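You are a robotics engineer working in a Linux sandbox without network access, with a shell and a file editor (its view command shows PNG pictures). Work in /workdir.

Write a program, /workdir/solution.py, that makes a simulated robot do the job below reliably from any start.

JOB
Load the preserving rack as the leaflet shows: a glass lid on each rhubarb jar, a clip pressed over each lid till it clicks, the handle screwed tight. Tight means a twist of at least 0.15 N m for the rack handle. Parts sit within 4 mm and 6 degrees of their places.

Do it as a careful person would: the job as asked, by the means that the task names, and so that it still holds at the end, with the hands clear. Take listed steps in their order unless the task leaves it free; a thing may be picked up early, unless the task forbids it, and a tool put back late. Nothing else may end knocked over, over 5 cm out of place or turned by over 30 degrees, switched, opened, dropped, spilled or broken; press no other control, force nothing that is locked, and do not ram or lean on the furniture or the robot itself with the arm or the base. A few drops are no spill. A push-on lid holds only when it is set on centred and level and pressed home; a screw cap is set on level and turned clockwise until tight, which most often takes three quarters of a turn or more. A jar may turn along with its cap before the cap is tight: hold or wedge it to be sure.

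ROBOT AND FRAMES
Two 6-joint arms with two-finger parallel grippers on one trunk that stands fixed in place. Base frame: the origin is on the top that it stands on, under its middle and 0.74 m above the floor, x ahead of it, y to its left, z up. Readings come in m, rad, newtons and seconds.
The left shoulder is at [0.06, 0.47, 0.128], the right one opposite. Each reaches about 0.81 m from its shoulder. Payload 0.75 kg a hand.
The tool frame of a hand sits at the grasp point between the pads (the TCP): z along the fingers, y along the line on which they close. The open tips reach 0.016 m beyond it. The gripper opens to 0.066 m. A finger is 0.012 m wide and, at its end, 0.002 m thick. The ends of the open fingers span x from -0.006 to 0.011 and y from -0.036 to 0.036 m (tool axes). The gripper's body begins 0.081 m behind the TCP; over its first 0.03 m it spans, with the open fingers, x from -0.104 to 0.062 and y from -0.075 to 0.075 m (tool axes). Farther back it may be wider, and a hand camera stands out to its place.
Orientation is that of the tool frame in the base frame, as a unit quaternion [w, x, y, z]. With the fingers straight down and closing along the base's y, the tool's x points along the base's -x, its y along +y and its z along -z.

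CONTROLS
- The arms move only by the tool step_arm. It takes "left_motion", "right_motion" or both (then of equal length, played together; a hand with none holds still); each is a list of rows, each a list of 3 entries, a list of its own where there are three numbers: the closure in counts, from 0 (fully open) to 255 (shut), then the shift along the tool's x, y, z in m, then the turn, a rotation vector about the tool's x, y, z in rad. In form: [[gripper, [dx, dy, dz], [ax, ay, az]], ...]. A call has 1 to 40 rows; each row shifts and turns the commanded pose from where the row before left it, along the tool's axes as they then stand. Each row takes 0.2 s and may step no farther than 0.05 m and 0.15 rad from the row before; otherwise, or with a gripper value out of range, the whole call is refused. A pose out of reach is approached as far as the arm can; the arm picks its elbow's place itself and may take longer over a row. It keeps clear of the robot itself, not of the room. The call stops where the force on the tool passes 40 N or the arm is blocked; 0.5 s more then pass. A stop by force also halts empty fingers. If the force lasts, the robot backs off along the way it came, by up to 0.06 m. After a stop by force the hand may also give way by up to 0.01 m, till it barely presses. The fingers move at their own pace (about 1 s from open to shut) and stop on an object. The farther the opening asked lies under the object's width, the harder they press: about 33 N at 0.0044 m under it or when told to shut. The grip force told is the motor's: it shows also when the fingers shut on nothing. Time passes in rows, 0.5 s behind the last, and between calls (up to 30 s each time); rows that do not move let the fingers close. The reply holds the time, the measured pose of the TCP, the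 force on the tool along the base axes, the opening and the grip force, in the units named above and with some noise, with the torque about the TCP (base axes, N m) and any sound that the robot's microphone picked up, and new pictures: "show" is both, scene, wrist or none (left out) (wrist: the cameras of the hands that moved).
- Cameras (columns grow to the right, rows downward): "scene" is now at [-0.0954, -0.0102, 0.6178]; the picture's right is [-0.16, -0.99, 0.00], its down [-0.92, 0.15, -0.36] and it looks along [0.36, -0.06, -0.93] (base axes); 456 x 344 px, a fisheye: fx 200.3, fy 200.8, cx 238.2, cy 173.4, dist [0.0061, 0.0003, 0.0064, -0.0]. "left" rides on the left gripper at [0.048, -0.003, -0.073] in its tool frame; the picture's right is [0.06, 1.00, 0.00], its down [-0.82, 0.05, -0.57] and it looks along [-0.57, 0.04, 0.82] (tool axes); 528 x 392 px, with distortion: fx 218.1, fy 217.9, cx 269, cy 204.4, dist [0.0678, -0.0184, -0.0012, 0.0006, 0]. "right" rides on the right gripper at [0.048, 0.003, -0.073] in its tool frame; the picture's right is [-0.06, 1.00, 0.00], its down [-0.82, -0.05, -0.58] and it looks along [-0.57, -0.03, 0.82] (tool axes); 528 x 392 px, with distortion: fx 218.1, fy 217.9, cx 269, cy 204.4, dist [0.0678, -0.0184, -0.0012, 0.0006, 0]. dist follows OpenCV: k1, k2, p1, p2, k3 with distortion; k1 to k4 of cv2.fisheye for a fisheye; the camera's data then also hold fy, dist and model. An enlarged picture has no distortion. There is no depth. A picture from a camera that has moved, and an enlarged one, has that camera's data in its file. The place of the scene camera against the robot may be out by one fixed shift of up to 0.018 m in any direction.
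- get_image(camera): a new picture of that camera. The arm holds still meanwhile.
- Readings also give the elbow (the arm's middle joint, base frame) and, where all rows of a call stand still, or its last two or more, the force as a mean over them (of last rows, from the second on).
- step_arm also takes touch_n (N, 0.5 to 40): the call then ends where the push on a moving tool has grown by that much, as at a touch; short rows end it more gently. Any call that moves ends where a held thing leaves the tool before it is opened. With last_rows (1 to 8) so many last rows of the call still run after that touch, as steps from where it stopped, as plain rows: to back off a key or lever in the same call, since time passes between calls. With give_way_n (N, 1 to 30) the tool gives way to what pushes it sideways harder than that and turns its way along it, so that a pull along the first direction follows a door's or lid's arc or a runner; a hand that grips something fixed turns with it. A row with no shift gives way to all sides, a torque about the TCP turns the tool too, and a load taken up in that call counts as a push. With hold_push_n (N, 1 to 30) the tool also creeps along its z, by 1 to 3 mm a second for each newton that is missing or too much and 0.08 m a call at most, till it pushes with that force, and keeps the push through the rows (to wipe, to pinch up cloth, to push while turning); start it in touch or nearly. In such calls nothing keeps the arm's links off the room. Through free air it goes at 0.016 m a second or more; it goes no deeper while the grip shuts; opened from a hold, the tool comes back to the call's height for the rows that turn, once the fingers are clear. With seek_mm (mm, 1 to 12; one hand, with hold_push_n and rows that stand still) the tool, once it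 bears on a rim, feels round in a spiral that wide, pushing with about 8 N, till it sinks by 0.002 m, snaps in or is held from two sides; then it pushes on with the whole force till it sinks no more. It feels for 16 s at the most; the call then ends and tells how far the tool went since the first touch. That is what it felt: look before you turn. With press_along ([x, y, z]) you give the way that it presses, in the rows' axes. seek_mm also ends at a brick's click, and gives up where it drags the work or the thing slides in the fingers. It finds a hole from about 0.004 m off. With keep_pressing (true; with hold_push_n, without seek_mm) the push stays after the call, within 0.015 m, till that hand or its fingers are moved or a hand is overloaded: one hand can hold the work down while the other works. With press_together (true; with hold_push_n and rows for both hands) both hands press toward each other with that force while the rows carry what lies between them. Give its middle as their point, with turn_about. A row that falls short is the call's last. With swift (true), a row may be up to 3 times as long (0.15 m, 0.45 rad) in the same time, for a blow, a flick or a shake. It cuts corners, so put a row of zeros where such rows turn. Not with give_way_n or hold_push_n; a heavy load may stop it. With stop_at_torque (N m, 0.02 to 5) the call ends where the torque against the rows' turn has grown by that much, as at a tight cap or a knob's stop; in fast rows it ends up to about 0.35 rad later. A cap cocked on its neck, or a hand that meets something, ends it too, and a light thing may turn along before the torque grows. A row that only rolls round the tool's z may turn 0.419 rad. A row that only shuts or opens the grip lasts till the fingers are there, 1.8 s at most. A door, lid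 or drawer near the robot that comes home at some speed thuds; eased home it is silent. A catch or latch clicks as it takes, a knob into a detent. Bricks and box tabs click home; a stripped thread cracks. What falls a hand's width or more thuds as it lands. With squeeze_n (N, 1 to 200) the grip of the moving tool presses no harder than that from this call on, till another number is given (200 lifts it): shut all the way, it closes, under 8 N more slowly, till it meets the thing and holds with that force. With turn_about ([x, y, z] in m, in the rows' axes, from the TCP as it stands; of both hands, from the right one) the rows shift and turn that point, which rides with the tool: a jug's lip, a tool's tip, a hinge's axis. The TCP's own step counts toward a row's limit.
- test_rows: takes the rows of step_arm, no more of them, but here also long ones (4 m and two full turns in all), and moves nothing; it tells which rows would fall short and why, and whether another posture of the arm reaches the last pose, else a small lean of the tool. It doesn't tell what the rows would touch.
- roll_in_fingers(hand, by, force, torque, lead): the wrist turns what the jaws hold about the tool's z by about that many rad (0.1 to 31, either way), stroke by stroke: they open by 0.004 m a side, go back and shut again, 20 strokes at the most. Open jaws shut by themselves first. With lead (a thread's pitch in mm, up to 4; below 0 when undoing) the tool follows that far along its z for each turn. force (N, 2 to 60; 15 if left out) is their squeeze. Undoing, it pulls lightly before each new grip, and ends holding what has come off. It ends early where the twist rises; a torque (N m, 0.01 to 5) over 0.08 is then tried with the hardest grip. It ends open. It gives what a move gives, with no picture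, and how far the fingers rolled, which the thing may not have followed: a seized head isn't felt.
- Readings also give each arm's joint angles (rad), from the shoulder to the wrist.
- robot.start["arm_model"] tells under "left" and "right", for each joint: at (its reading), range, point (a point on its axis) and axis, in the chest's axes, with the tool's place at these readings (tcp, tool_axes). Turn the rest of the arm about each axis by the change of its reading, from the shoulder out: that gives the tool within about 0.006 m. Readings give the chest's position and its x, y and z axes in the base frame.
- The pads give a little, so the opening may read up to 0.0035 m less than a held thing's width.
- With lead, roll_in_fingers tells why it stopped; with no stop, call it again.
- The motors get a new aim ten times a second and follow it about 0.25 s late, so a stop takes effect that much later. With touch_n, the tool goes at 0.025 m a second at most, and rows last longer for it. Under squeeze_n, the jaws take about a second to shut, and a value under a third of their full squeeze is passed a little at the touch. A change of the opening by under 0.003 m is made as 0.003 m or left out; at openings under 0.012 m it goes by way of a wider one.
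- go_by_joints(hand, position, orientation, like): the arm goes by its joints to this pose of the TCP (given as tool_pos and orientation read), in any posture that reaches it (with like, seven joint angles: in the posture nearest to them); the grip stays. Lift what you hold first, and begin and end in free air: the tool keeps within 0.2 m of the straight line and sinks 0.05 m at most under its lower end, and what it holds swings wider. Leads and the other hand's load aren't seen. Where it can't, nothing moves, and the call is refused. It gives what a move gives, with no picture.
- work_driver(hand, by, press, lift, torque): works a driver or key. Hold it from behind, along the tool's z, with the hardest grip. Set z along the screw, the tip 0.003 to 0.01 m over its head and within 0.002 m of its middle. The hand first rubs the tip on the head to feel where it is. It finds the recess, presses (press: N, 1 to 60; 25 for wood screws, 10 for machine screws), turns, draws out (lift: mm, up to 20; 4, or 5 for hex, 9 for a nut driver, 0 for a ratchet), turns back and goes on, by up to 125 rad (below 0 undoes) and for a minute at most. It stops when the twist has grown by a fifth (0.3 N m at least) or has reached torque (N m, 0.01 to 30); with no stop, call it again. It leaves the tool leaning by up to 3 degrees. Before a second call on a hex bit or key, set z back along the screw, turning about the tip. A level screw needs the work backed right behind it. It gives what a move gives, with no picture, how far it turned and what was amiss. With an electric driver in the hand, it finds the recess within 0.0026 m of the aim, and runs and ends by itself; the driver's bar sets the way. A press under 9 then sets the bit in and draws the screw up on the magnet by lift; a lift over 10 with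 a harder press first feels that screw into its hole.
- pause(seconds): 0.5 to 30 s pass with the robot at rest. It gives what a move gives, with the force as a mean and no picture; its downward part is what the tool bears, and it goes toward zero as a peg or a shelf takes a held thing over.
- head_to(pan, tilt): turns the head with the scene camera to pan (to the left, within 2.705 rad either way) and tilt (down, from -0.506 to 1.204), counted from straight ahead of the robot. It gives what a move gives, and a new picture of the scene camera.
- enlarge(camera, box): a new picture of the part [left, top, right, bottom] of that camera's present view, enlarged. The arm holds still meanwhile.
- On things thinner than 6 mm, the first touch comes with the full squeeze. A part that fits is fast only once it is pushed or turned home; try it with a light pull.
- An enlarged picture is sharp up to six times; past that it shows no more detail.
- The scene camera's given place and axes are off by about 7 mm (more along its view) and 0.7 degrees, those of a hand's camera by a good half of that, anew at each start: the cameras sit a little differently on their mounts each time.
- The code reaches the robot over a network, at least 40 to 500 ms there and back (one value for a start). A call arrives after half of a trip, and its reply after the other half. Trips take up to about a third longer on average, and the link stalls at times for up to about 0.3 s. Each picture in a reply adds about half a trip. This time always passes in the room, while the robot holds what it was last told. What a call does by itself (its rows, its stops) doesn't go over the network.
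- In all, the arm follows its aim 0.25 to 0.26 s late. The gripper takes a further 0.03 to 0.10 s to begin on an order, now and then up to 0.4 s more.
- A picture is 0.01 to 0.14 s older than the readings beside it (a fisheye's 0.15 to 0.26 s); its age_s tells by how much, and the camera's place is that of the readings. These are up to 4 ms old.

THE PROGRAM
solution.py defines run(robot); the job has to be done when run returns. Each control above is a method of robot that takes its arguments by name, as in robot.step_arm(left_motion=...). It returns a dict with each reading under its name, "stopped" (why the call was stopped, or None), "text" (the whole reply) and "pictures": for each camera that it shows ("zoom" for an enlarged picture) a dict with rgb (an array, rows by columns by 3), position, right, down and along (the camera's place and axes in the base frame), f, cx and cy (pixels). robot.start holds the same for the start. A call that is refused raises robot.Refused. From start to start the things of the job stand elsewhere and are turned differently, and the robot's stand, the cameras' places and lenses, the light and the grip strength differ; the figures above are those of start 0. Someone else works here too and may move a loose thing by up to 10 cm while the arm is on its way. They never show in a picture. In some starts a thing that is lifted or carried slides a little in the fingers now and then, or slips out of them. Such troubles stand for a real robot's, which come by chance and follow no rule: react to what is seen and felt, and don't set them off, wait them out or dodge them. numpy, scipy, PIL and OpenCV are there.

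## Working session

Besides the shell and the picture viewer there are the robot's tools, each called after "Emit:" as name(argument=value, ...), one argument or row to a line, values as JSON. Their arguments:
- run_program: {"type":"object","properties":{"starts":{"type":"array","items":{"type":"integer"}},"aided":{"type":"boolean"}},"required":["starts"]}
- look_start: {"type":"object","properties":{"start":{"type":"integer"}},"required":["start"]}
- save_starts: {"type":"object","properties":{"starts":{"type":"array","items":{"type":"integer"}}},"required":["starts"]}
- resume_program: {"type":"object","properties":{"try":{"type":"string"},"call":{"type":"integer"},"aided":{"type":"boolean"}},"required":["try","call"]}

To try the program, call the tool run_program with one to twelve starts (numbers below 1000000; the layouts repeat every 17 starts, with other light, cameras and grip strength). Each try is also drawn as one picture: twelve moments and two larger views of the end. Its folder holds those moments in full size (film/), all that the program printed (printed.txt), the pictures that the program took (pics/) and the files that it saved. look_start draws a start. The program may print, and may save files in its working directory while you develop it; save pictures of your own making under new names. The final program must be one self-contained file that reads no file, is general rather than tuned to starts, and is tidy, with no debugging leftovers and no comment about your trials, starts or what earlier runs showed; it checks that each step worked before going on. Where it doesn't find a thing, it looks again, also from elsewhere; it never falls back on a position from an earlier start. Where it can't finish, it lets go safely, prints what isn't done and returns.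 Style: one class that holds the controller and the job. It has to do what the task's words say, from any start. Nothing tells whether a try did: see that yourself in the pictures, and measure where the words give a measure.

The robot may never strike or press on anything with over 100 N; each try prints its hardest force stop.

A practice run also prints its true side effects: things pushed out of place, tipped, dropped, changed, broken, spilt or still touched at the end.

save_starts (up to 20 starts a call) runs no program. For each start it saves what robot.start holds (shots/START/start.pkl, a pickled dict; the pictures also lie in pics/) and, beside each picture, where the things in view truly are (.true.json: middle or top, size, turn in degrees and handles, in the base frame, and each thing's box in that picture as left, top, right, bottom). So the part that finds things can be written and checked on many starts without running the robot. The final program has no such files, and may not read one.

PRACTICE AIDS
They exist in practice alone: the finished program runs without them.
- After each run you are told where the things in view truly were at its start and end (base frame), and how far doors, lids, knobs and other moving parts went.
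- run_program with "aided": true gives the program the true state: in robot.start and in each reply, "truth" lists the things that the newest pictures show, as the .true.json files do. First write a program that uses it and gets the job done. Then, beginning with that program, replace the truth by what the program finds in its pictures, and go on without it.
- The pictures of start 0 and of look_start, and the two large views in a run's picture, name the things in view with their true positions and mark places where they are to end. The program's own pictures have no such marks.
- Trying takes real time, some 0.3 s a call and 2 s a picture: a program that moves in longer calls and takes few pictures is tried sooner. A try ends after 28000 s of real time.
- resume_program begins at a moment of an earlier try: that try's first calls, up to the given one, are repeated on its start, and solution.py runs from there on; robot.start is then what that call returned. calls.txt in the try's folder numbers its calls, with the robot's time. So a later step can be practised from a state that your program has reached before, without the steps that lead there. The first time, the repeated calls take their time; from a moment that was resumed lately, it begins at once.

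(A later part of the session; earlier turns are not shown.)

Emit:
run_program(
  starts=[3,28,10],
  aided=true,
)

```text
start 3: the program ran to its end; ended at 681 s after 502 calls; force stops 1, the hardest at 43 N; side effects: none; picture: runs/015_start3/film.png
truly, at the start (base frame, m): preserving rack middle [0.374, 0.111, 0.014], turned 60.0 degrees; rhubarb jar middle [0.159, -0.107, 0.047], turned 48.0 degrees; glass lid middle [0.582, 0.156, 0.018], turned 39.0 degrees; rhubarb jar middle [0.249, -0.06, 0.047], turned 16.0 degrees; glass lid middle [0.647, 0.222, 0.018], turned 39.0 degrees; rhubarb jar middle [0.207, -0.214, 0.047], turned 61.0 degrees; glass lid middle [0.522, 0.23, 0.018], turned 39.0 degrees; rhubarb jar middle [0.302, -0.157, 0.047], turned 28.0 degrees; glass lid middle [0.587, 0.296, 0.018], turned 39.0 degrees; spring clip middle [0.746, 0.263, 0.029], turned 43.0 degrees; spring clip middle [0.707, 0.311, 0.029], turned 34.0 degrees; spring clip middle [0.668, 0.36, 0.029], turned 41.0 degrees; spring clip middle [0.629, 0.408, 0.029], turned 36.0 degrees; rack handle middle [0.052, -0.129, 0.08], turned 36.0 degrees; preserving rack leaflet middle [0.257, 0.342, 0.133], turned 37.0 degrees; lid board middle [0.606, 0.285, 0.005], turned 39.0 degrees
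truly, at the end (base frame, m): preserving rack middle [0.375, 0.11, 0.014], turned 60.0 degrees; rhubarb jar middle [0.436, 0.128, 0.045], turned 88.0 degrees; glass lid middle [0.436, 0.128, 0.085], turned 29.0 degrees; rhubarb jar middle [0.358, 0.171, 0.045], turned 34.0 degrees; glass lid middle [0.358, 0.172, 0.085], turned 17.0 degrees; rhubarb jar middle [0.391, 0.05, 0.045], turned 86.0 degrees; glass lid middle [0.391, 0.051, 0.085], turned 8.0 degrees; rhubarb jar middle [0.314, 0.094, 0.045], turned 57.0 degrees; glass lid middle [0.313, 0.094, 0.085], turned -1.0 degrees; spring clip middle [0.358, 0.171, 0.088], turned 57.0 degrees; spring clip middle [0.436, 0.128, 0.088], turned 58.0 degrees; spring clip middle [0.314, 0.094, 0.088], turned 58.0 degrees; spring clip middle [0.391, 0.05, 0.088], turned 59.0 degrees; rack handle middle [0.052, -0.129, 0.08], turned 36.0 degrees; jar board middle [0.186, -0.143, 0.025], turned 36.0 degrees; yellow t-shirt middle [-0.204, -0.175, 0.032], its own corners (two of the hem, then the upper outer ends) [[-0.152, -0.116, 0.001], [-0.196, -0.173, 0.001], [-0.309, -0.14, 0.001], [-0.111, -0.19, 0.001]], the middle of its top edge [-0.279, -0.218, 0.005], 21% lying open

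start 28: the program ran to its end; ended at 247 s after 166 calls; force stops 0; side effects: rack board r tipped; rack board r on the floor; rack lid0 on the floor; rack clip0 on the floor; rack clip1 on the floor; rack clip2 on the floor; picture: runs/015_start28/film.png
truly, at the start (base frame, m): preserving rack middle [0.354, 0.132, 0.014], turned 37.0 degrees; rhubarb jar middle [0.17, -0.12, 0.047], turned 52.0 degrees; glass lid middle [0.617, 0.137, 0.018], turned 44.0 degrees; rhubarb jar middle [0.256, -0.067, 0.047], turned 20.0 degrees; glass lid middle [0.676, 0.208, 0.018], turned 44.0 degrees; rhubarb jar middle [0.225, -0.224, 0.047], turned 65.0 degrees; glass lid middle [0.551, 0.206, 0.018], turned 44.0 degrees; rhubarb jar middle [0.315, -0.161, 0.047], turned 32.0 degrees; glass lid middle [0.611, 0.276, 0.018], turned 44.0 degrees; spring clip middle [0.772, 0.257, 0.029], turned 48.0 degrees; spring clip middle [0.729, 0.302, 0.029], turned 39.0 degrees; spring clip middle [0.686, 0.347, 0.029], turned 46.0 degrees; spring clip middle [0.644, 0.392, 0.029], turned 41.0 degrees; rack handle middle [0.064, -0.149, 0.08], turned 40.0 degrees; preserving rack leaflet middle [0.196, 0.294, 0.133], turned 40.0 degrees; lid board middle [0.631, 0.267, 0.005], turned 44.0 degrees
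truly, at the end (base frame, m): preserving rack middle [0.301, 0.206, 0.014], turned 39.0 degrees; rhubarb jar middle [0.295, 0.144, 0.045], turned 81.0 degrees; rhubarb jar middle [0.366, 0.2, 0.045], turned 51.0 degrees; rhubarb jar middle [0.602, 0.274, 0.044], turned 127.0 degrees; glass lid middle [0.691, 0.342, 0.009], turned 52.0 degrees; rhubarb jar middle [0.647, 0.307, 0.038], turned 79.0 degrees; rack handle middle [0.064, -0.149, 0.08], turned 40.0 degrees; jar board middle [0.199, -0.154, 0.025], turned 40.0 degrees

start 10: the program ran to its end; ended at 611 s after 461 calls; force stops 1, the hardest at 42 N; side effects: none; picture: runs/015_start10/film.png
truly, at the start (base frame, m): preserving rack middle [0.363, 0.127, 0.014], turned 30.0 degrees; rhubarb jar middle [0.162, -0.117, 0.047], turned 54.0 degrees; glass lid middle [0.605, 0.162, 0.018], turned 44.0 degrees; rhubarb jar middle [0.246, -0.061, 0.047], turned 22.0 degrees; glass lid middle [0.664, 0.234, 0.018], turned 44.0 degrees; rhubarb jar middle [0.22, -0.219, 0.047], turned 67.0 degrees; glass lid middle [0.538, 0.23, 0.018], turned 44.0 degrees; rhubarb jar middle [0.308, -0.153, 0.047], turned 34.0 degrees; glass lid middle [0.597, 0.301, 0.018], turned 44.0 degrees; spring clip middle [0.758, 0.284, 0.029], turned 48.0 degrees; spring clip middle [0.715, 0.329, 0.029], turned 39.0 degrees; spring clip middle [0.671, 0.373, 0.029], turned 46.0 degrees; spring clip middle [0.628, 0.417, 0.029], turned 41.0 degrees; rack handle middle [0.057, -0.151, 0.08], turned 42.0 degrees; preserving rack leaflet middle [0.264, 0.341, 0.133], turned 44.0 degrees; lid board middle [0.617, 0.293, 0.005], turned 44.0 degrees
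truly, at the end (base frame, m): preserving rack middle [0.363, 0.127, 0.014], turned 30.0 degrees; glass lid middle [0.303, 0.144, 0.085], turned 20.0 degrees; rhubarb jar middle [0.379, 0.187, 0.045], turned 54.0 degrees; glass lid middle [0.378, 0.187, 0.085], turned 24.0 degrees; rhubarb jar middle [0.348, 0.066, 0.045], turned 100.0 degrees; glass lid middle [0.348, 0.067, 0.085], turned 24.0 degrees; rhubarb jar middle [0.425, 0.11, 0.045], turned 77.0 degrees; glass lid middle [0.425, 0.109, 0.085], turned 20.0 degrees; spring clip middle [0.379, 0.187, 0.088], turned 34.0 degrees; spring clip middle [0.303, 0.143, 0.088], turned 30.0 degrees; spring clip middle [0.425, 0.11, 0.088], turned 32.0 degrees; spring clip middle [0.348, 0.066, 0.088], turned 30.0 degrees; rack handle middle [0.057, -0.15, 0.08], turned 42.0 degrees; jar board middle [0.192, -0.15, 0.025], turned 42.0 degrees; yellow t-shirt middle [-0.204, -0.175, 0.032], its own corners (two of the hem, then the upper outer ends) [[-0.152, -0.116, 0.001], [-0.196, -0.173, 0.001], [-0.309, -0.14, 0.001], [-0.111, -0.19, 0.001]], the middle of its top edge [-0.279, -0.218, 0.005], 21% lying open; preserving rack leaflet middle [-0.198, 0.151, 0.133], turned 28.0 degrees
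```

```bash
cd /workdir && sed 's/  */ /g' runs/015_start28/notes.txt | sed -n '62,$p' | cut -c1-125 | grep -v "held" | head -75
```

```text
56 glide [-0.7 -0.8 -0.2] err [-0.1 0.2 0.4] trim [-3. -4.5 0.6 0.4 -5.6 -0.7] F [-6. 8.6 -4.1]
57 locate rack shift [0.3 0.2 0.1] turn [-0.1 0.1 -0. ] q 0.42 skew [-2.7 -0.5 -0. ]
58 glide [ 0.2 -0. -11.2] err [-0.7 -0.1 -0.4] trim [-2.9 -2.7 -3.6 0.9 -2.4 -4.2] F [-0.8 -0.9 2.3]
58 TRUE rhubarb jar [0.295, 0.145, 0.069] [0.031, 0.107] yaw 81.0 tilt 0 mine [297.2 145.3 30. ]
58 TRUE preserving rack [0.301, 0.206, 0.014] [0.0, 0.027] yaw 39.0 tilt 0 mine [360.5 134.7 -1.5]
59 glide [ 0. 0. -21.6] err [ 0.3 -0.1 1. ] trim [-2.6 0.2 -4.7 0.4 0.1 -3.5] F [-0.3 -1.1 2.6]
60 glide [ 0. 0. -3.5] err [ 0.3 -0.1 -0.1] trim [-2.6 0.2 -4.7 0.4 0.1 -3.5] F [ 0.4 -0.6 6.7]
60 seated [-0.1 -0.4 0.4]
62 glide [-9.8 0. 43.9] err [0.5 0.4 1.2] trim [-1.5 0.3 -3.2 -0.5 -0.5 0.1] F [ 0.9 -1.1 -7.4]
63 locate rack shift [-0.1 -0.9 0.2] turn [ 0. -0. 0.6] q 0.32 skew [-2.6 -0.5 -0. ]
63 locate jar shift [-0. -0. -0.3] turn [ 0.1 -0.2 -0.1] q 0.56 skew [-2.6 -0.5 -0. ]
63 in cup [-0. 0.4 -0.2]
63 TRUE rhubarb jar [0.295, 0.144, 0.045] [0.007, 0.082] yaw 81.0 tilt 0 mine [297.4 144.4 5.5]
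64 glide [ 15.3 266.1 129.3] err [-0.5 -0.2 1.7] trim [ 1.2 4.6 -5.4 -1.7 1.6 0.2] F [-8.5 1.9 -5.9]
65 glide [ 186.3 259.1 -107.8] err [-0.7 0.3 -0.3] trim [-0.4 0.8 -2.1 -0.9 -0.5 -3. ] F [-5.9 -8. -2.8]
66 locate jar shift [ 1. 0.3 -0.9] turn [ 0.1 -0.8 -0.1] q 0.48 skew [-2.8 -0.5 -0. ]
67 glide [ 0.8 -0.3 -40.6] err [ 0.7 -0.4 0.2] trim [-0.3 -1.6 1.9 1.2 -3.1 4.2] F [1.2 0.8 3.8]
68 locate jar shift [0.6 0.2 0.2] turn [0.5 0.1 0. ] q 0.47 skew [-2.8 -0.5 -0. ]
69 glide [ -0.2 -0. -11.4] err [ 0.2 0.4 -0.6] trim [-1.1 -2.1 0.6 0.7 -0.2 -2.7] F [-0.1 1.1 5.4]
70 glide [ -0.2 -0.4 -26. ] err [-0.3 -0.2 0.6] trim [-0.2 -1.5 2.1 -0.3 -4.1 -1.2] F [0.6 1.9 4.7]
71 grip jar 0.0551 [-0. -0.3 0.6] 0.0
72 glide [ 0. 0. 16.] err [-1.2 -0.3 -4.4] trim [ 1.4 -10.2 -1.3 -1.7 -1.6 2.1] F [ -0.8 0.9 -10. ]
74 glide [59. 94.5 4.4] err [-0.3 -1. -1.4] trim [ 1.9 -5.2 1.7 1. -3.8 -0.8] F [ -5.1 -11. -3.7]
76 glide [ 0. 0. -14.4] err [-0.2 0.8 -0. ] trim [-0.1 -2. -3.5 1.3 2.7 -0.2] F [0.4 1.9 7.4]
77 glide [ 0. 0. -2.5] err [ 0.6 -0. 2.2] trim [-0.1 -2. -3.5 1.3 2.7 -0.2] F [ 1.6 1. 12.3]
77 down 0.001680233076192722
79 glide [-0.9 0.1 45. ] err [ 0.2 -0. -1. ] trim [-0.6 -3.5 -0.2 1.9 0.7 3.1] F [-0.9 0.5 -6.6]
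80 glide [ 103.1 -402. 127.3] err [-0.1 0.2 0. ] trim [ 0.4 1.3 -2.9 -1.3 3.3 2.4] F [-7.3 0.4 -5.3]
81 glide [ 405.2 -262.1 -96. ] err [-1.7 -0.6 2. ] trim [ 0.5 11.4 -20.6 -0.1 5.8 -0.9] F [-6. 21.1 -5.7]
82 locate jar shift [ 2.1 -0.5 -2.9] turn [0.1 0.3 0.4] q 0.44 skew [-2.8 -0.5 -0. ]
83 glide [ 6.5 2.6 -44.8] err [ 0.3 0.9 -0.9] trim [ -0.7 9.5 -20.1 -1.2 7.1 0.6] F [-1.8 2.8 1.7]
84 locate jar shift [0.1 0. 0.2] turn [ 0.2 0. -0. ] q 0.47 skew [-2.6 -0.6 -0. ]
85 glide [ 0.7 -0.8 -10.2] err [ 0.3 1. -0.5] trim [ -2.2 10.4 -23.7 -1.7 12.1 4.5] F [ 1.5 -3. 4.3]
86 glide [ 2. -0.9 -26. ] err [-0. -1.6 0.9] trim [ 1. 15.3 -30.1 -2.7 17.7 8. ] F [ 2.2 -1.5 3.8]
87 glide [0. 1.6 0. ] err [ 0.2 -0.8 -1.3] trim [ 0.2 12.7 -29.3 3.9 18.7 6.1] F [ 0.8 -0.2 3.6]
88 grip jar 0.0548 [-0.7 -0.5 -0.4] 5.0
89 glide [ 0. 0. 16.] err [-1.2 0.2 -3.7] trim [ 0.6 -2.9 -11.8 -4.4 0.5 1.9] F [ 0. 0.4 -9. ]
91 glide [-12.6 251.7 29.2] err [ 1.2 0. -2.8] trim [ -0.9 -3.5 -10.3 0.5 9.5 3. ] F [ 6.7 -8.5 -6.1]
92 locate rack shift [-1.4 -9.2 -3.8] turn [ 0.4 0. -0.2] q 0.06 skew [-2.6 -0.7 -0. ]
93 glide [-0.7 -0.1 -3. ] err [-1.6 1. 0.7] trim [ -3.9 -0.3 -12.9 3.5 4.6 -8.1] F [ 6.9 -7.9 -1. ]
94 glide [ 1.4 -0.7 0.1] err [ 0.3 0.6 -0.7] trim [ -3.6 0.7 -17.3 -0.5 11.6 -7.1] F [ 8. -7.8 0.3]
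95 glide [-0.4 -0.6 -0. ] err [-0.7 -0.1 0.1] trim [ -3.4 -0.6 -14.4 -0.4 4.4 -4.5] F [ 1.3 -1.4 -4.3]
96 glide [0.8 0.1 0.1] err [ 0.5 -0.2 -0.1] trim [ -3.4 0.8 -17.2 0.3 10.8 -4.3] F [ 6.7 -6.9 -0.4]
97 locate rack shift [-0.6 2.1 1.1] turn [-0.1 0.1 0.3] q 0.02 skew [-2.6 -0.7 -0. ]
98 glide [ -0.3 0.2 -11.3] err [ 0.4 -0.4 1. ] trim [-3.9 -3.1 -6.9 4. -0.4 -3.5] F [ 1.6 -1.4 1.9]
98 TRUE rhubarb jar [0.421, 0.124, 0.071] [0.033, 0.108] yaw 80.0 tilt 0 mine [423. 124.4 31.7]
98 TRUE preserving rack [0.301, 0.206, 0.014] [0.0, 0.027] yaw 39.0 tilt 0 mine [360.4 134.5 -1.4]
99 glide [ 0. 0. -23.] err [0.6 0.1 0.3] trim [-4.1 -4.9 -2.6 4.1 -2.8 -3.8] F [ 1.1 -0.6 2.5]
100 glide [ 0. 0. -2.8] err [-0.2 -0.1 -0.3] trim [-4.1 -4.9 -2.6 4.1 -2.8 -3.8] F [ 1. -0.3 2.6]
100 seated [ 0.1 -1. 0.2]
102 glide [-4.3 -0.4 44.8] err [0.9 0.7 0.8] trim [-2.3 1. -8.8 -1.3 5.5 4.7] F [ 2. -0.5 -7. ]
103 locate rack shift [ 1.2 -0.1 1.7] turn [-0.5 -0.5 0.5] q 0.08 skew [-2.6 -0.7 -0. ]
103 locate jar shift [-1. -3.3 -6.7] turn [ 0.2 0. -0.7] q 0.57 skew [-2.6 -0.7 -0. ]
103 in cup [-1. -4.4 -6.5]
103 TRUE rhubarb jar [0.42, 0.121, 0.038] [0.0, 0.075] yaw 80.0 tilt 0 mine [422.4 120.5 -0.8]
104 glide [-116.5 266.3 130.1] err [ 1.4 -0.1 2.1] trim [-1.7 -0.2 -2.8 0.9 2.6 -3.6] F [ 1.6 -1.4 -5.2]
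105 glide [128.7 250.6 -94.1] err [ 0.4 -0.4 0. ] trim [ 1.4 -2.1 0.6 0.4 0.6 -2. ] F [-4.6 -7.8 -3.8]
106 locate jar shift [-0.9 -0. -1. ] turn [ 0.1 -0. -0.2] q 0.48 skew [-2.7 -0.8 -0. ]
107 glide [ -1. 1.2 -41. ] err [0.5 0.4 0.6] trim [ 0.2 -3.9 4.8 0.3 -3.8 -2.9] F [0.4 0.8 5.7]
108 locate jar shift [0.6 0.2 0.5] turn [ 0.1 0.6 -0.1] q 0.50 skew [-2.7 -0.8 -0. ]
109 glide [ 0.1 -1. -11.5] err [-0. 0.2 -0.2] trim [-2.5 -1.7 1.7 3.9 1. -5.1] F [0.4 1.5 5.4]
110 glide [ 0. -0.2 -26.4] err [-0.9 -0.7 0.7] trim [-0.9 3.6 -1.5 5. 0.7 -1.3] F [0. 0. 4.4]
111 glide [0.9 0.7 0. ] err [-0.4 -0.2 -1.5] trim [-0. -2.5 -0.4 4.6 -1.6 -0.3] F [-1.2 -1.1 4.2]
112 grip jar 0.0548 [-0.1 -0.4 -0.8] 0.0
113 glide [ 0. 0. 16.] err [-0.3 -0.1 -1.7] trim [ 1.6 -11. 4.7 -1.4 -7.7 4.2] F [ 0.3 0.8 -10.4]
115 glide [155.5 40.7 2.2] err [-0.5 -1.5 -1.6] trim [ 3.6 -6.3 1.7 0.4 -4.3 -0. ] F [ -5. -12.1 -2.7]
117 glide [ 0. 0. -14.5] err [0.2 0.3 0.1] trim [ 2.9 -2.3 -4.4 0.4 4.9 -0.7] F [1.5 1.7 7.4]
118 glide [ 0. 0. -2.6] err [ 0.6 -0. 2.2] trim [ 2.9 -2.3 -4.4 0.4 4.9 -0.7] F [ 3.2 3.5 10.6]
118 down 0.001748822566878326
120 glide [-1.2 -0. 45. ] err [-0.7 -0. 0.3] trim [-0.2 -0.3 -1.7 2.6 -1.9 -1.4] F [-1.1 0.3 -6.5]
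121 glide [ 102.3 -400.9 126.9] err [ 0.4 -0.4 0.7] trim [ 3.9 -4.2 4.4 -2.3 -4.2 7. ] F [-8.7 1.2 -5.4]
122 glide [ 405.2 -260.3 -100.6] err [-0.1 -2.2 1.7] trim [ 2.6 0.3 -3.5 -0.9 -1.6 2.2] F [-6.1 19.1 -5.2]
123 locate jar shift [ 2. -1. -2.5] turn [-0.1 0.1 0.4] q 0.47 skew [-2.7 -0.8 -0. ]
124 glide [ 5.2 3.8 -44.1] err [0.1 1.8 0.2] trim [ -0.8 10.8 -22.6 -0.2 16.3 -1.2] F [ 0.4 -2.6 5.3]
125 locate jar shift [-0.1 0.1 -0.1] turn [ 0.1 -0.1 -0.1] q 0.48 skew [-2.6 -0.8 -0. ]
```

View /workdir/runs/015_start28/film.png

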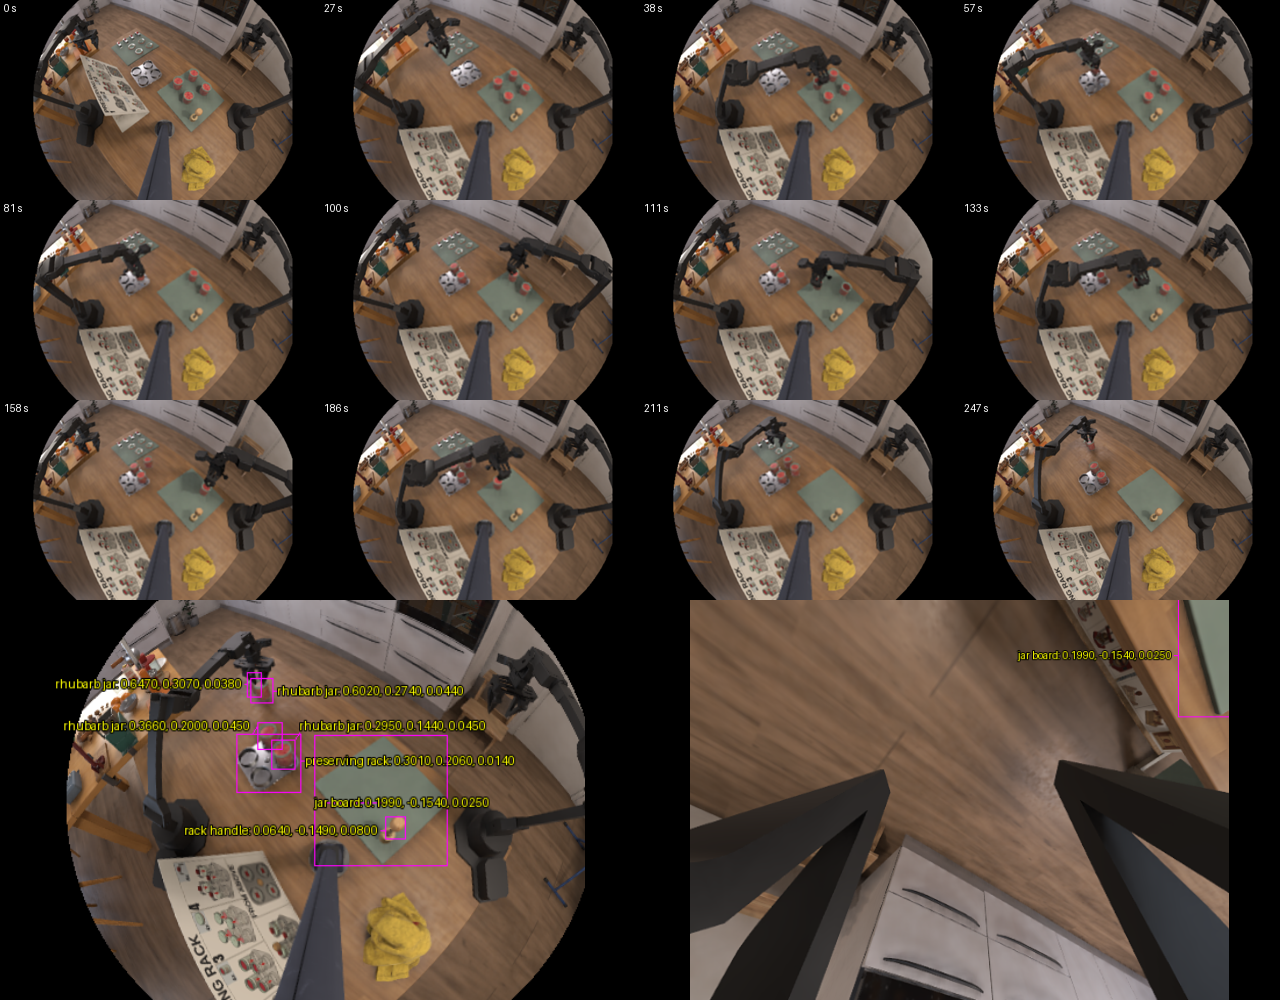

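```bash
cd /workdir && sed 's/  */ /g' runs/015_start28/notes.txt | grep -E "^(2[0-9]|3[0-3]) " | cut -c1-135 | grep -v "glide"; sed 's/  */ /g' runs/015_start28/notes.txt | sed -n '/^13[0-9] locate rack/,$p' | cut -c1-135 | tail -42
```

```text
20 locate jar shift [-0.2 -0.4 0. ] turn [ 0.7 0.1 -0.2] q 0.52 skew [-2.6 -0.1 -0. ]
28 grip jar 0.0551 [-0.3 0.3 0.7] 5.0
30 held jar shift [0.9 0.1 0.8] turn [-0.3 0.5 0. ] q 0.50 skew [-2.7 -0.5 -0. ]
32 held jar shift [ 0.2 -0.7 0. ] turn [-0. -0. 0.] q 0.50 skew [-2.7 -0.5 -0. ]
32 locate rack shift [1.3 2.6 1.5] turn [-0.6 0.4 0.6] q 0.30 skew [-2.7 -0.5 -0. ]
139 glide [-3.3 -0.5 44.9] err [ 0.7 -2.1 0.9] trim [ 2.2 -0.1 -5.9 1.8 2.1 -2.2] F [-0.2 -1.7 -6.1]
140 locate rack shift [-0.4 -1.5 1.2] turn [-0.6 -0.6 0.1] q 0.23 skew [-3.2 -0.4 -0. ]
140 locate jar shift [ 1.1 0.3 -1.8] turn [0.3 0.4 0.2] q 0.56 skew [-3.2 -0.4 -0. ]
140 in cup [ 0.9 0.9 -2.4]
140 TRUE rhubarb jar [0.357, 0.07, 0.038] [0.0, 0.075] yaw 92.0 tilt 0 mine [358.6 69.4 -1.2]
140 MARK lids
141 glide [109.6 213.5 -11.6] err [-0.8 0.6 0.8] trim [ -2.5 10.7 -26. 0.9 14.6 0.3] F [-18.7 10.1 -3.2]
142 locate lid shift [ 1.3 -0.9 -2. ] turn [-0.1 0. -0. ] q 0.67 skew [-3.1 -0.6 -0. ]
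143 glide [ 2.3 -0.7 -42.8] err [ 1.3 1.1 -0.1] trim [-4.2 0.8 -7.7 0. 3.6 -2.1] F [ 3.1 -0.9 4.1]
144 locate lid shift [-0. 0.4 0.3] turn [-0.2 -0.1 -0. ] q 0.64 skew [-3.1 -0.6 -0. ]
145 glide [-1.6 -0.8 -5.1] err [-0.4 0.6 -0.7] trim [ -1.8 5.2 -20.4 -2. 12.8 -1.4] F [ 18.2 -10.3 -1.1]
146 glide [ 0.4 -0.6 -12.3] err [1. 0.4 1.6] trim [-2.6 2.7 -8.2 1. 5.7 -2.3] F [ 0.9 -0.9 4.5]
147 glide [-1. -0.4 -1.6] err [-0.2 0.4 -1.9] trim [-2.6 -2.7 -9.5 1.2 4.4 -2.1] F [ 9.8 -5.2 -3.9]
148 glide [ 0.2 -0.3 1.9] err [ 0. -0.1 2.1] trim [ -2.9 1.5 -10.3 2.6 3.5 -2.8] F [ 1.6 -0.1 -6.5]
149 glide [-0. 0.1 -2.1] err [ 0.1 -0.8 -0. ] trim [ -1.3 3.1 -13.3 2.1 6.8 -1. ] F [13.4 -7.9 0.7]
150 grip lid 0.0548 [-0.3 -0.7 -0. ] 0.0
151 glide [ 0. 0. 16.] err [ 0. 0.1 -1.4] trim [-0.8 -5.3 -2.4 -0.1 -2.6 -0.5] F [ 1.2 -0.3 -6.8]
152 held lid shift [-0.4 0.2 0.1] turn [ 0. -0. 0.] q 0.64 skew [-3. -0.5 -0. ]
153 STOPPED stopped in row 10 (left hand): the held thing left the tool; the commanded pose is now the measured one
153 TEXT stopped in row 10 (left hand): the held thing left the tool; the commanded pose is now the measured one
153 glide [ -66.8 -226.9 74.1] err [ 38.3 126.4 -15.6] trim [ -1.6 1.2 -11. 0.5 5.2 -1.1] F [-3.3 2.6 -0.8]
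154 held lid shift [ 0.5 0.1 -0.4] turn [-0. 0.1 -0. ] q 0.02 skew [-3. -0.5 -0. ]
154 locate rack shift [ -7. -5.4 -10.4] turn [ 0.2 -0.9 -0.3] q 0.23 skew [-3. -0.5 -0. ]
155 glide [ -2.7 -141.2 0.4] err [ 3.2 0.7 12.1] trim [-0.6 16.1 4.3 -6.3 0.5 1.9] F [ 10.4 -14.6 0.4]
156 glide [ -3.8 -0.9 -12.1] err [ 0.4 -0.5 0.4] trim [ 0.5 14.7 8. -6.2 -2.1 3.7] F [ 9.9 -14.1 0.3]
157 held lid shift [ 1. 0.6 -1. ] turn [-0.1 0.1 -0. ] q 0.09 skew [-3.4 -0.2 -0. ]
157 locate rack shift [-1.1 1. 0.6] turn [-0.2 -0.9 -0.3] q 0.09 skew [-3.4 -0.2 -0. ]
158 glide [ 0.2 0.7 -11.4] err [-0.2 -0.3 3.1] trim [ 2. 21.7 6.6 -8.3 -2.4 1. ] F [-6.2 7.7 0.2]
159 glide [ 0.1 0.3 -3.1] err [ 0.3 -0. -1.4] trim [ 0.2 19.8 5.2 -3.8 1.3 -1.5] F [ 0.8 -0.7 4.5]
159 TRUE glass lid [0.488, 0.166, 0.01] [-0.001, 0.022] yaw 30.0 tilt 4 mine [351.3 63.7 68.2]
159 TRUE rhubarb jar [0.357, 0.07, 0.038] [0.0, 0.075] yaw 92.0 tilt 0 mine [351.3 64. -10.4]
160 glide [ 0. 0. -8.6] err [-0.5 0.3 -1.3] trim [-0.2 18.5 3. -4.6 2.2 -1.6] F [-1.5 0.3 3.1]
160 seated [ 0. 0.4 -0.3]
162 glide [-0.1 -0.2 45. ] err [-0.7 -0.1 -5.1] trim [-0.2 8.2 3. -3.9 -1. -3.3] F [ 0.8 -1.6 -9.6]
163 locate rack shift [ 1.2 1.5 -0.3] turn [ 0. 0.2 -0.4] q 0.12 skew [-3.4 -0.2 -0. ]
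163 locate lid shift [ 4.5 1.2 -0.4] turn [ 0. -0. 0.] q 0.11 skew [-3.4 -0.2 -0. ]
163 on jar [ 0. 0.4 -0.3]
163 TRUE glass lid [0.488, 0.166, 0.01] [-0.001, 0.022] yaw 30.0 tilt 4 mine [351.3 64.3 58.3]
165 TEXT heard: thud, thud
165 glide [168.2 281.1 -35. ] err [-1.8 -4.4 -0.9] trim [ 3.4 3.6 -17.9 7.9 2.6 -3.4] F [-21.7 7.8 -5.3]
166 locate lid shift [ 0.5 -2.7 5.7] turn [-0. -0. 0.] q 0.12 skew [-3.4 -0.2 -0. ]
166 pick failed
```

```bash
cd /workdir && for n in 3 10; do echo == $n; sed 's/  */ /g' runs/015_start$n/notes.txt | grep -E "seated|in cup|on jar|STOP|TEXT|push|press|clip \[|MARK|handle" | cut -c1-190; done
```

```text
== 3
42 seated [ 1.1 -1.2 2.6]
45 in cup [ 0.2 -1. 2.4]
68 seated [-0.5 -0.6 2.4]
71 in cup [-1.4 -0.2 2.6]
125 seated [-0.7 -1.1 2.3]
128 in cup [-0.6 -0.7 1.7]
173 seated [ 0.6 -1.9 1.6]
176 in cup [-0.3 -1.3 1.5]
176 MARK lids
197 seated [-0.3 0. -1.3]
200 on jar [-0. 0.2 -2.5]
227 seated [-0.1 0.5 -0.4]
230 on jar [-0.5 0.7 -3. ]
253 seated [ 0.6 -0.1 -2.4]
256 on jar [ 0.2 0.3 -2.9]
276 seated [ 0.5 -0.1 -0.6]
279 on jar [-0.2 -0.3 -2.6]
279 MARK clips
298 TRUE spring clip [0.391, 0.049, 0.121] [0.101, 0.142] yaw 60.0 tilt 2 mine [392.1 54.6 99.8]
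300 seated [ 0.3 -0.3 1.3]
301 TRUE spring clip [0.392, 0.049, 0.09] [0.07, 0.111] yaw 60.0 tilt 1 mine [392.9 54.6 69.1]
301 MARK press0
302 push 8 [ 1.4 -1.6 0.1] [4.2, -5.5, 11.4]
303 TEXT heard: snap
303 push 16 [ 1.6 -1.9 -0.9] [3.6, -3.9, 20.5]
304 push 28 [ 2.5 -2.7 -1.1] [0.9, -1.3, 34.0]
305 TRUE spring clip [0.392, 0.048, 0.088] [0.068, 0.109] yaw 60.0 tilt 1 mine [395.1 52.1 66.7]
309 clip [ 0.3 -0.6 0.2]
309 TRUE spring clip [0.391, 0.05, 0.088] [0.068, 0.108] yaw 59.0 tilt 0 mine [391.8 56. 68.5]
358 TRUE spring clip [0.313, 0.094, 0.12] [0.1, 0.141] yaw 60.0 tilt 1 mine [313.2 98.7 99.9]
360 seated [ 0.9 -1.8 2.3]
361 TRUE spring clip [0.313, 0.093, 0.09] [0.07, 0.11] yaw 60.0 tilt 1 mine [313.9 97.5 69.5]
361 MARK press1
362 press [ 1.4 -2.3 1.4] 0.0189
363 press [ 2. -2.9 1.3] 0.0189
364 press [ 2.5 -3.7 1.2] 0.0189
365 press [ 3.2 -4.3 0.9] 0.0189
366 TEXT heard: snap
366 press [ 3.6 -4. -0.2] 0.0189
367 press [ 4. -4.3 -0.1] 0.0189
368 press [ 5. -5. 0.2] 0.0191
369 TRUE spring clip [0.314, 0.093, 0.088] [0.068, 0.108] yaw 59.0 tilt 0 mine [318.1 94.2 67.4]
373 clip [ 0.1 -1.1 2.2]
373 TRUE spring clip [0.313, 0.094, 0.088] [0.068, 0.108] yaw 58.0 tilt 0 mine [314.1 99.4 68.8]
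423 TRUE spring clip [0.435, 0.128, 0.116] [0.095, 0.137] yaw 59.0 tilt 2 mine [436.1 132.3 97.8]
426 seated [ 3.1 -1.8 4. ]
427 TRUE spring clip [0.438, 0.127, 0.089] [0.069, 0.11] yaw 59.0 tilt 0 mine [439.1 131.3 71. ]
427 MARK press2
428 push 8 [ 2.8 -2. 3.9] [5.4, -5.2, 12.1]
429 push 16 [ 3.4 -2.8 3.6] [6.5, -5.7, 21.2]
430 TEXT heard: snap
430 push 28 [ 5. -4.5 -1.7] [4.6, -2.1, 33.7]
431 TRUE spring clip [0.438, 0.126, 0.088] [0.068, 0.108] yaw 59.0 tilt 0 mine [441. 128.6 65.3]
435 clip [-0.4 -0.8 2.6]
435 TRUE spring clip [0.436, 0.128, 0.088] [0.068, 0.108] yaw 58.0 tilt 0 mine [436.1 132.7 69.9]
483 TRUE spring clip [0.359, 0.173, 0.116] [0.095, 0.137] yaw 61.0 tilt 1 mine [359.6 176.2 96.3]
484 seated [0.9 0.3 3.3]
485 TRUE spring clip [0.359, 0.173, 0.09] [0.069, 0.111] yaw 61.0 tilt 1 mine [359.7 176.1 70.2]
485 MARK press3
486 press [ 1.8 -0. 2.6] 0.0189
487 press [ 2.5 -0.7 2.3] 0.0189
488 press [ 2.7 -1.4 2. ] 0.0189
489 TEXT heard: snap
489 press [ 3.8 -2.7 1.2] 0.0189
490 press [ 4.6 -3. 1. ] 0.0191
491 press [ 5.5 -3.2 1.1] 0.0191
492 STOPPED stopped in row 7 (left hand): the force on the tool passed its limit at 43 N (the readings are from after the stop); the commanded pose is now the measured one
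492 TEXT stops so far: 1, the hardest at 43 N
492 TEXT stopped in row 7 (left hand): the force on the tool passed its limit at 43 N (the readings are from after the stop); the commanded pose is now the measured one
492 press [ 7.4 -2.8 1.8] 0.0191
493 TRUE spring clip [0.361, 0.172, 0.089] [0.068, 0.11] yaw 60.0 tilt 2 mine [366.2 172.9 68.7]
494 TEXT stops so far: 1, the hardest at 43 N
495 TEXT stops so far: 1, the hardest at 43 N
496 TEXT stops so far: 1, the hardest at 43 N
497 clip [-1. -0.5 2.3]
497 TRUE spring clip [0.358, 0.171, 0.088] [0.068, 0.108] yaw 57.0 tilt 0 mine [358.2 175.8 68.1]
497 MARK handle
497 handle lean 22.500000000000004
498 TEXT stops so far: 1, the hardest at 43 N
499 TEXT stops so far: 1, the hardest at 43 N
500 locate handle shift [ 6.2 5.1 -1.6] turn [-0.2 -0.9 0.3] q 0.45 skew [ 4.8 -0.6 -0. ]
500 TRUE rack handle [0.052, -0.129, 0.08] [0.009, 0.15] yaw 36.0 tilt 0 mine [ 57.5 -123.8 7.2]
501 TEXT stops so far: 1, the hardest at 43 N
502 locate handle shift [ 0.1 -0.2 1.7] turn [-0.2 -0.5 -0.1] q 0.46 skew [ 4.3 -0.5 -0. ]
502 TRUE rack handle [0.052, -0.129, 0.08] [0.009, 0.15] yaw 36.0 tilt 0 mine [ 57.4 -123.8 8.9]
502 MARK handle2
== 10
41 seated [ 0.2 -0.8 2.6]
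44 in cup [ 0.4 -0.3 2.5]
67 seated [ 0.2 -0.8 2. ]
70 in cup [ 0.3 -0.5 2.2]
114 seated [-0.2 -2.4 1.2]
117 in cup [-1.1 -1.7 1.7]
154 seated [-1.3 -0.4 0.3]
157 in cup [-0.8 -0.8 -0.3]
157 MARK lids
175 seated [-0.5 0.8 -1.4]
178 on jar [-0.1 1.7 -2.4]
198 seated [-0.2 0.3 -1.3]
201 on jar [ 0.6 1. -2.9]
225 seated [-0.9 -0. -1. ]
228 on jar [-0.7 1.4 -2.9]
263 seated [-0.6 -0.6 -2.2]
266 on jar [-0.3 -0.2 -4.1]
266 MARK clips
285 TRUE spring clip [0.348, 0.068, 0.12] [0.099, 0.141] yaw 30.0 tilt 3 mine [347.2 59.5 100.6]
287 seated [-0.5 -2. 3. ]
288 TRUE spring clip [0.348, 0.066, 0.091] [0.07, 0.112] yaw 30.0 tilt 3 mine [346.8 57.6 70.8]
288 MARK press0
289 push 8 [ 0. -3.2 1.5] [0.7, -3.4, 10.9]
290 TEXT heard: snap
290 push 16 [-0.2 -4.3 0.4] [-0.4, -2.5, 20.3]
291 push 28 [ 0.3 -5.4 0.5] [-4.0, 3.4, 30.6]
292 TRUE spring clip [0.348, 0.065, 0.088] [0.068, 0.109] yaw 30.0 tilt 1 mine [347.7 54.3 68.3]
296 clip [-0.2 -1.3 1.3]
296 TRUE spring clip [0.348, 0.066, 0.088] [0.068, 0.108] yaw 30.0 tilt 0 mine [347.6 57.3 69.2]
338 TRUE spring clip [0.425, 0.11, 0.119] [0.099, 0.14] yaw 31.0 tilt 1 mine [425.5 101.8 97.6]
340 seated [-2.2 -0.7 1.6]
341 TRUE spring clip [0.424, 0.11, 0.09] [0.07, 0.11] yaw 31.0 tilt 1 mine [424. 101.3 67.8]
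341 MARK press1
342 press [-1.8 -1.1 0.8] 0.0189
343 press [-0.9 -2.1 0.7] 0.0189
344 press [ 0.6 -3. 0.7] 0.0189
345 press [ 1.8 -3.9 0.8] 0.0189
346 press [ 2.9 -5.3 1.1] 0.0189
347 TEXT heard: snap
347 press [ 3.8 -6.8 0.6] 0.0189
348 press [ 4.1 -7.7 0.7] 0.0189
349 TRUE spring clip [0.426, 0.108, 0.089] [0.069, 0.109] yaw 31.0 tilt 2 mine [430.3 94.3 66.9]
353 clip [-0.5 1.4 2.2]
353 TRUE spring clip [0.425, 0.11, 0.088] [0.068, 0.108] yaw 32.0 tilt 0 mine [425.6 102.5 69.4]
391 TRUE spring clip [0.302, 0.146, 0.12] [0.1, 0.141] yaw 31.0 tilt 2 mine [303. 137.8 98.4]
393 seated [ 0.4 -0.4 2.3]
394 TRUE spring clip [0.303, 0.145, 0.093] [0.072, 0.113] yaw 31.0 tilt 2 mine [303.6 136.9 70.9]
394 MARK press2
395 push 8 [ 1.5 -2.1 -1.2] [-0.2, -1.5, 11.2]
396 TEXT heard: snap
396 push 16 [ 1.1 -2.5 -2.3] [-2.3, -1.4, 19.1]
397 push 28 [ 1.5 -3.4 -2.2] [-2.9, 0.4, 32.9]
398 TRUE spring clip [0.304, 0.143, 0.088] [0.068, 0.109] yaw 31.0 tilt 1 mine [304.7 133.9 66.3]
402 clip [-0.3 -1.4 -0.8]
402 TRUE spring clip [0.303, 0.143, 0.088] [0.068, 0.108] yaw 30.0 tilt 0 mine [302.9 136.1 67.4]
442 TRUE spring clip [0.381, 0.188, 0.119] [0.099, 0.139] yaw 30.0 tilt 2 mine [382.1 181.7 97.4]
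443 seated [-1.4 0.2 3. ]
444 TRUE spring clip [0.38, 0.189, 0.091] [0.07, 0.111] yaw 30.0 tilt 2 mine [381.2 181.8 68.8]
444 MARK press3
445 press [-0.8 -0.5 1.8] 0.0189
446 press [ 0.5 -1.7 1.5] 0.0189
447 TEXT heard: snap
447 press [ 0.7 -1.8 0.8] 0.0189
448 press [ 1.1 -2.4 1. ] 0.0189
449 press [ 1.6 -2.9 1.2] 0.0189
450 press [ 2.3 -4. 1.7] 0.0189
451 STOPPED stopped in row 7 (left hand): the force on the tool passed its limit at 42 N (the readings are from after the stop); the commanded pose is now the measured one
451 TEXT stops so far: 1, the hardest at 42 N
451 TEXT stopped in row 7 (left hand): the force on the tool passed its limit at 42 N (the readings are from after the stop); the commanded pose is now the measured one
451 press [ 2.1 -4.6 2.9] 0.0189
452 TRUE spring clip [0.381, 0.187, 0.088] [0.068, 0.109] yaw 31.0 tilt 1 mine [384.7 177. 68.7]
453 TEXT stops so far: 1, the hardest at 42 N
454 TEXT stops so far: 1, the hardest at 42 N
455 TEXT stops so far: 1, the hardest at 42 N
456 clip [-2. 0.6 2.8]
456 TRUE spring clip [0.379, 0.187, 0.088] [0.068, 0.108] yaw 34.0 tilt 0 mine [380.5 181.7 69.5]
456 MARK handle
456 handle lean 27.5
457 TEXT stops so far: 1, the hardest at 42 N
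458 TEXT stops so far: 1, the hardest at 42 N
459 locate handle shift [ -4.8 -12.5 5. ] turn [-0.3 0.5 -0.2] q 0.35 skew [-0.9 2. 0. ]
459 TRUE rack handle [0.057, -0.15, 0.08] [0.009, 0.15] yaw 42.0 tilt 0 mine [ 52.6 -163.2 13.8]
460 TEXT stops so far: 1, the hardest at 42 N
461 locate handle shift [-1.5 -0.4 -0.7] turn [-0.3 0.3 -0.1] q 0.34 skew [-0.6 2.2 0. ]
461 TRUE rack handle [0.057, -0.15, 0.08] [0.009, 0.15] yaw 42.0 tilt 0 mine [ 51.3 -163.5 13.1]
461 MARK handle2
```

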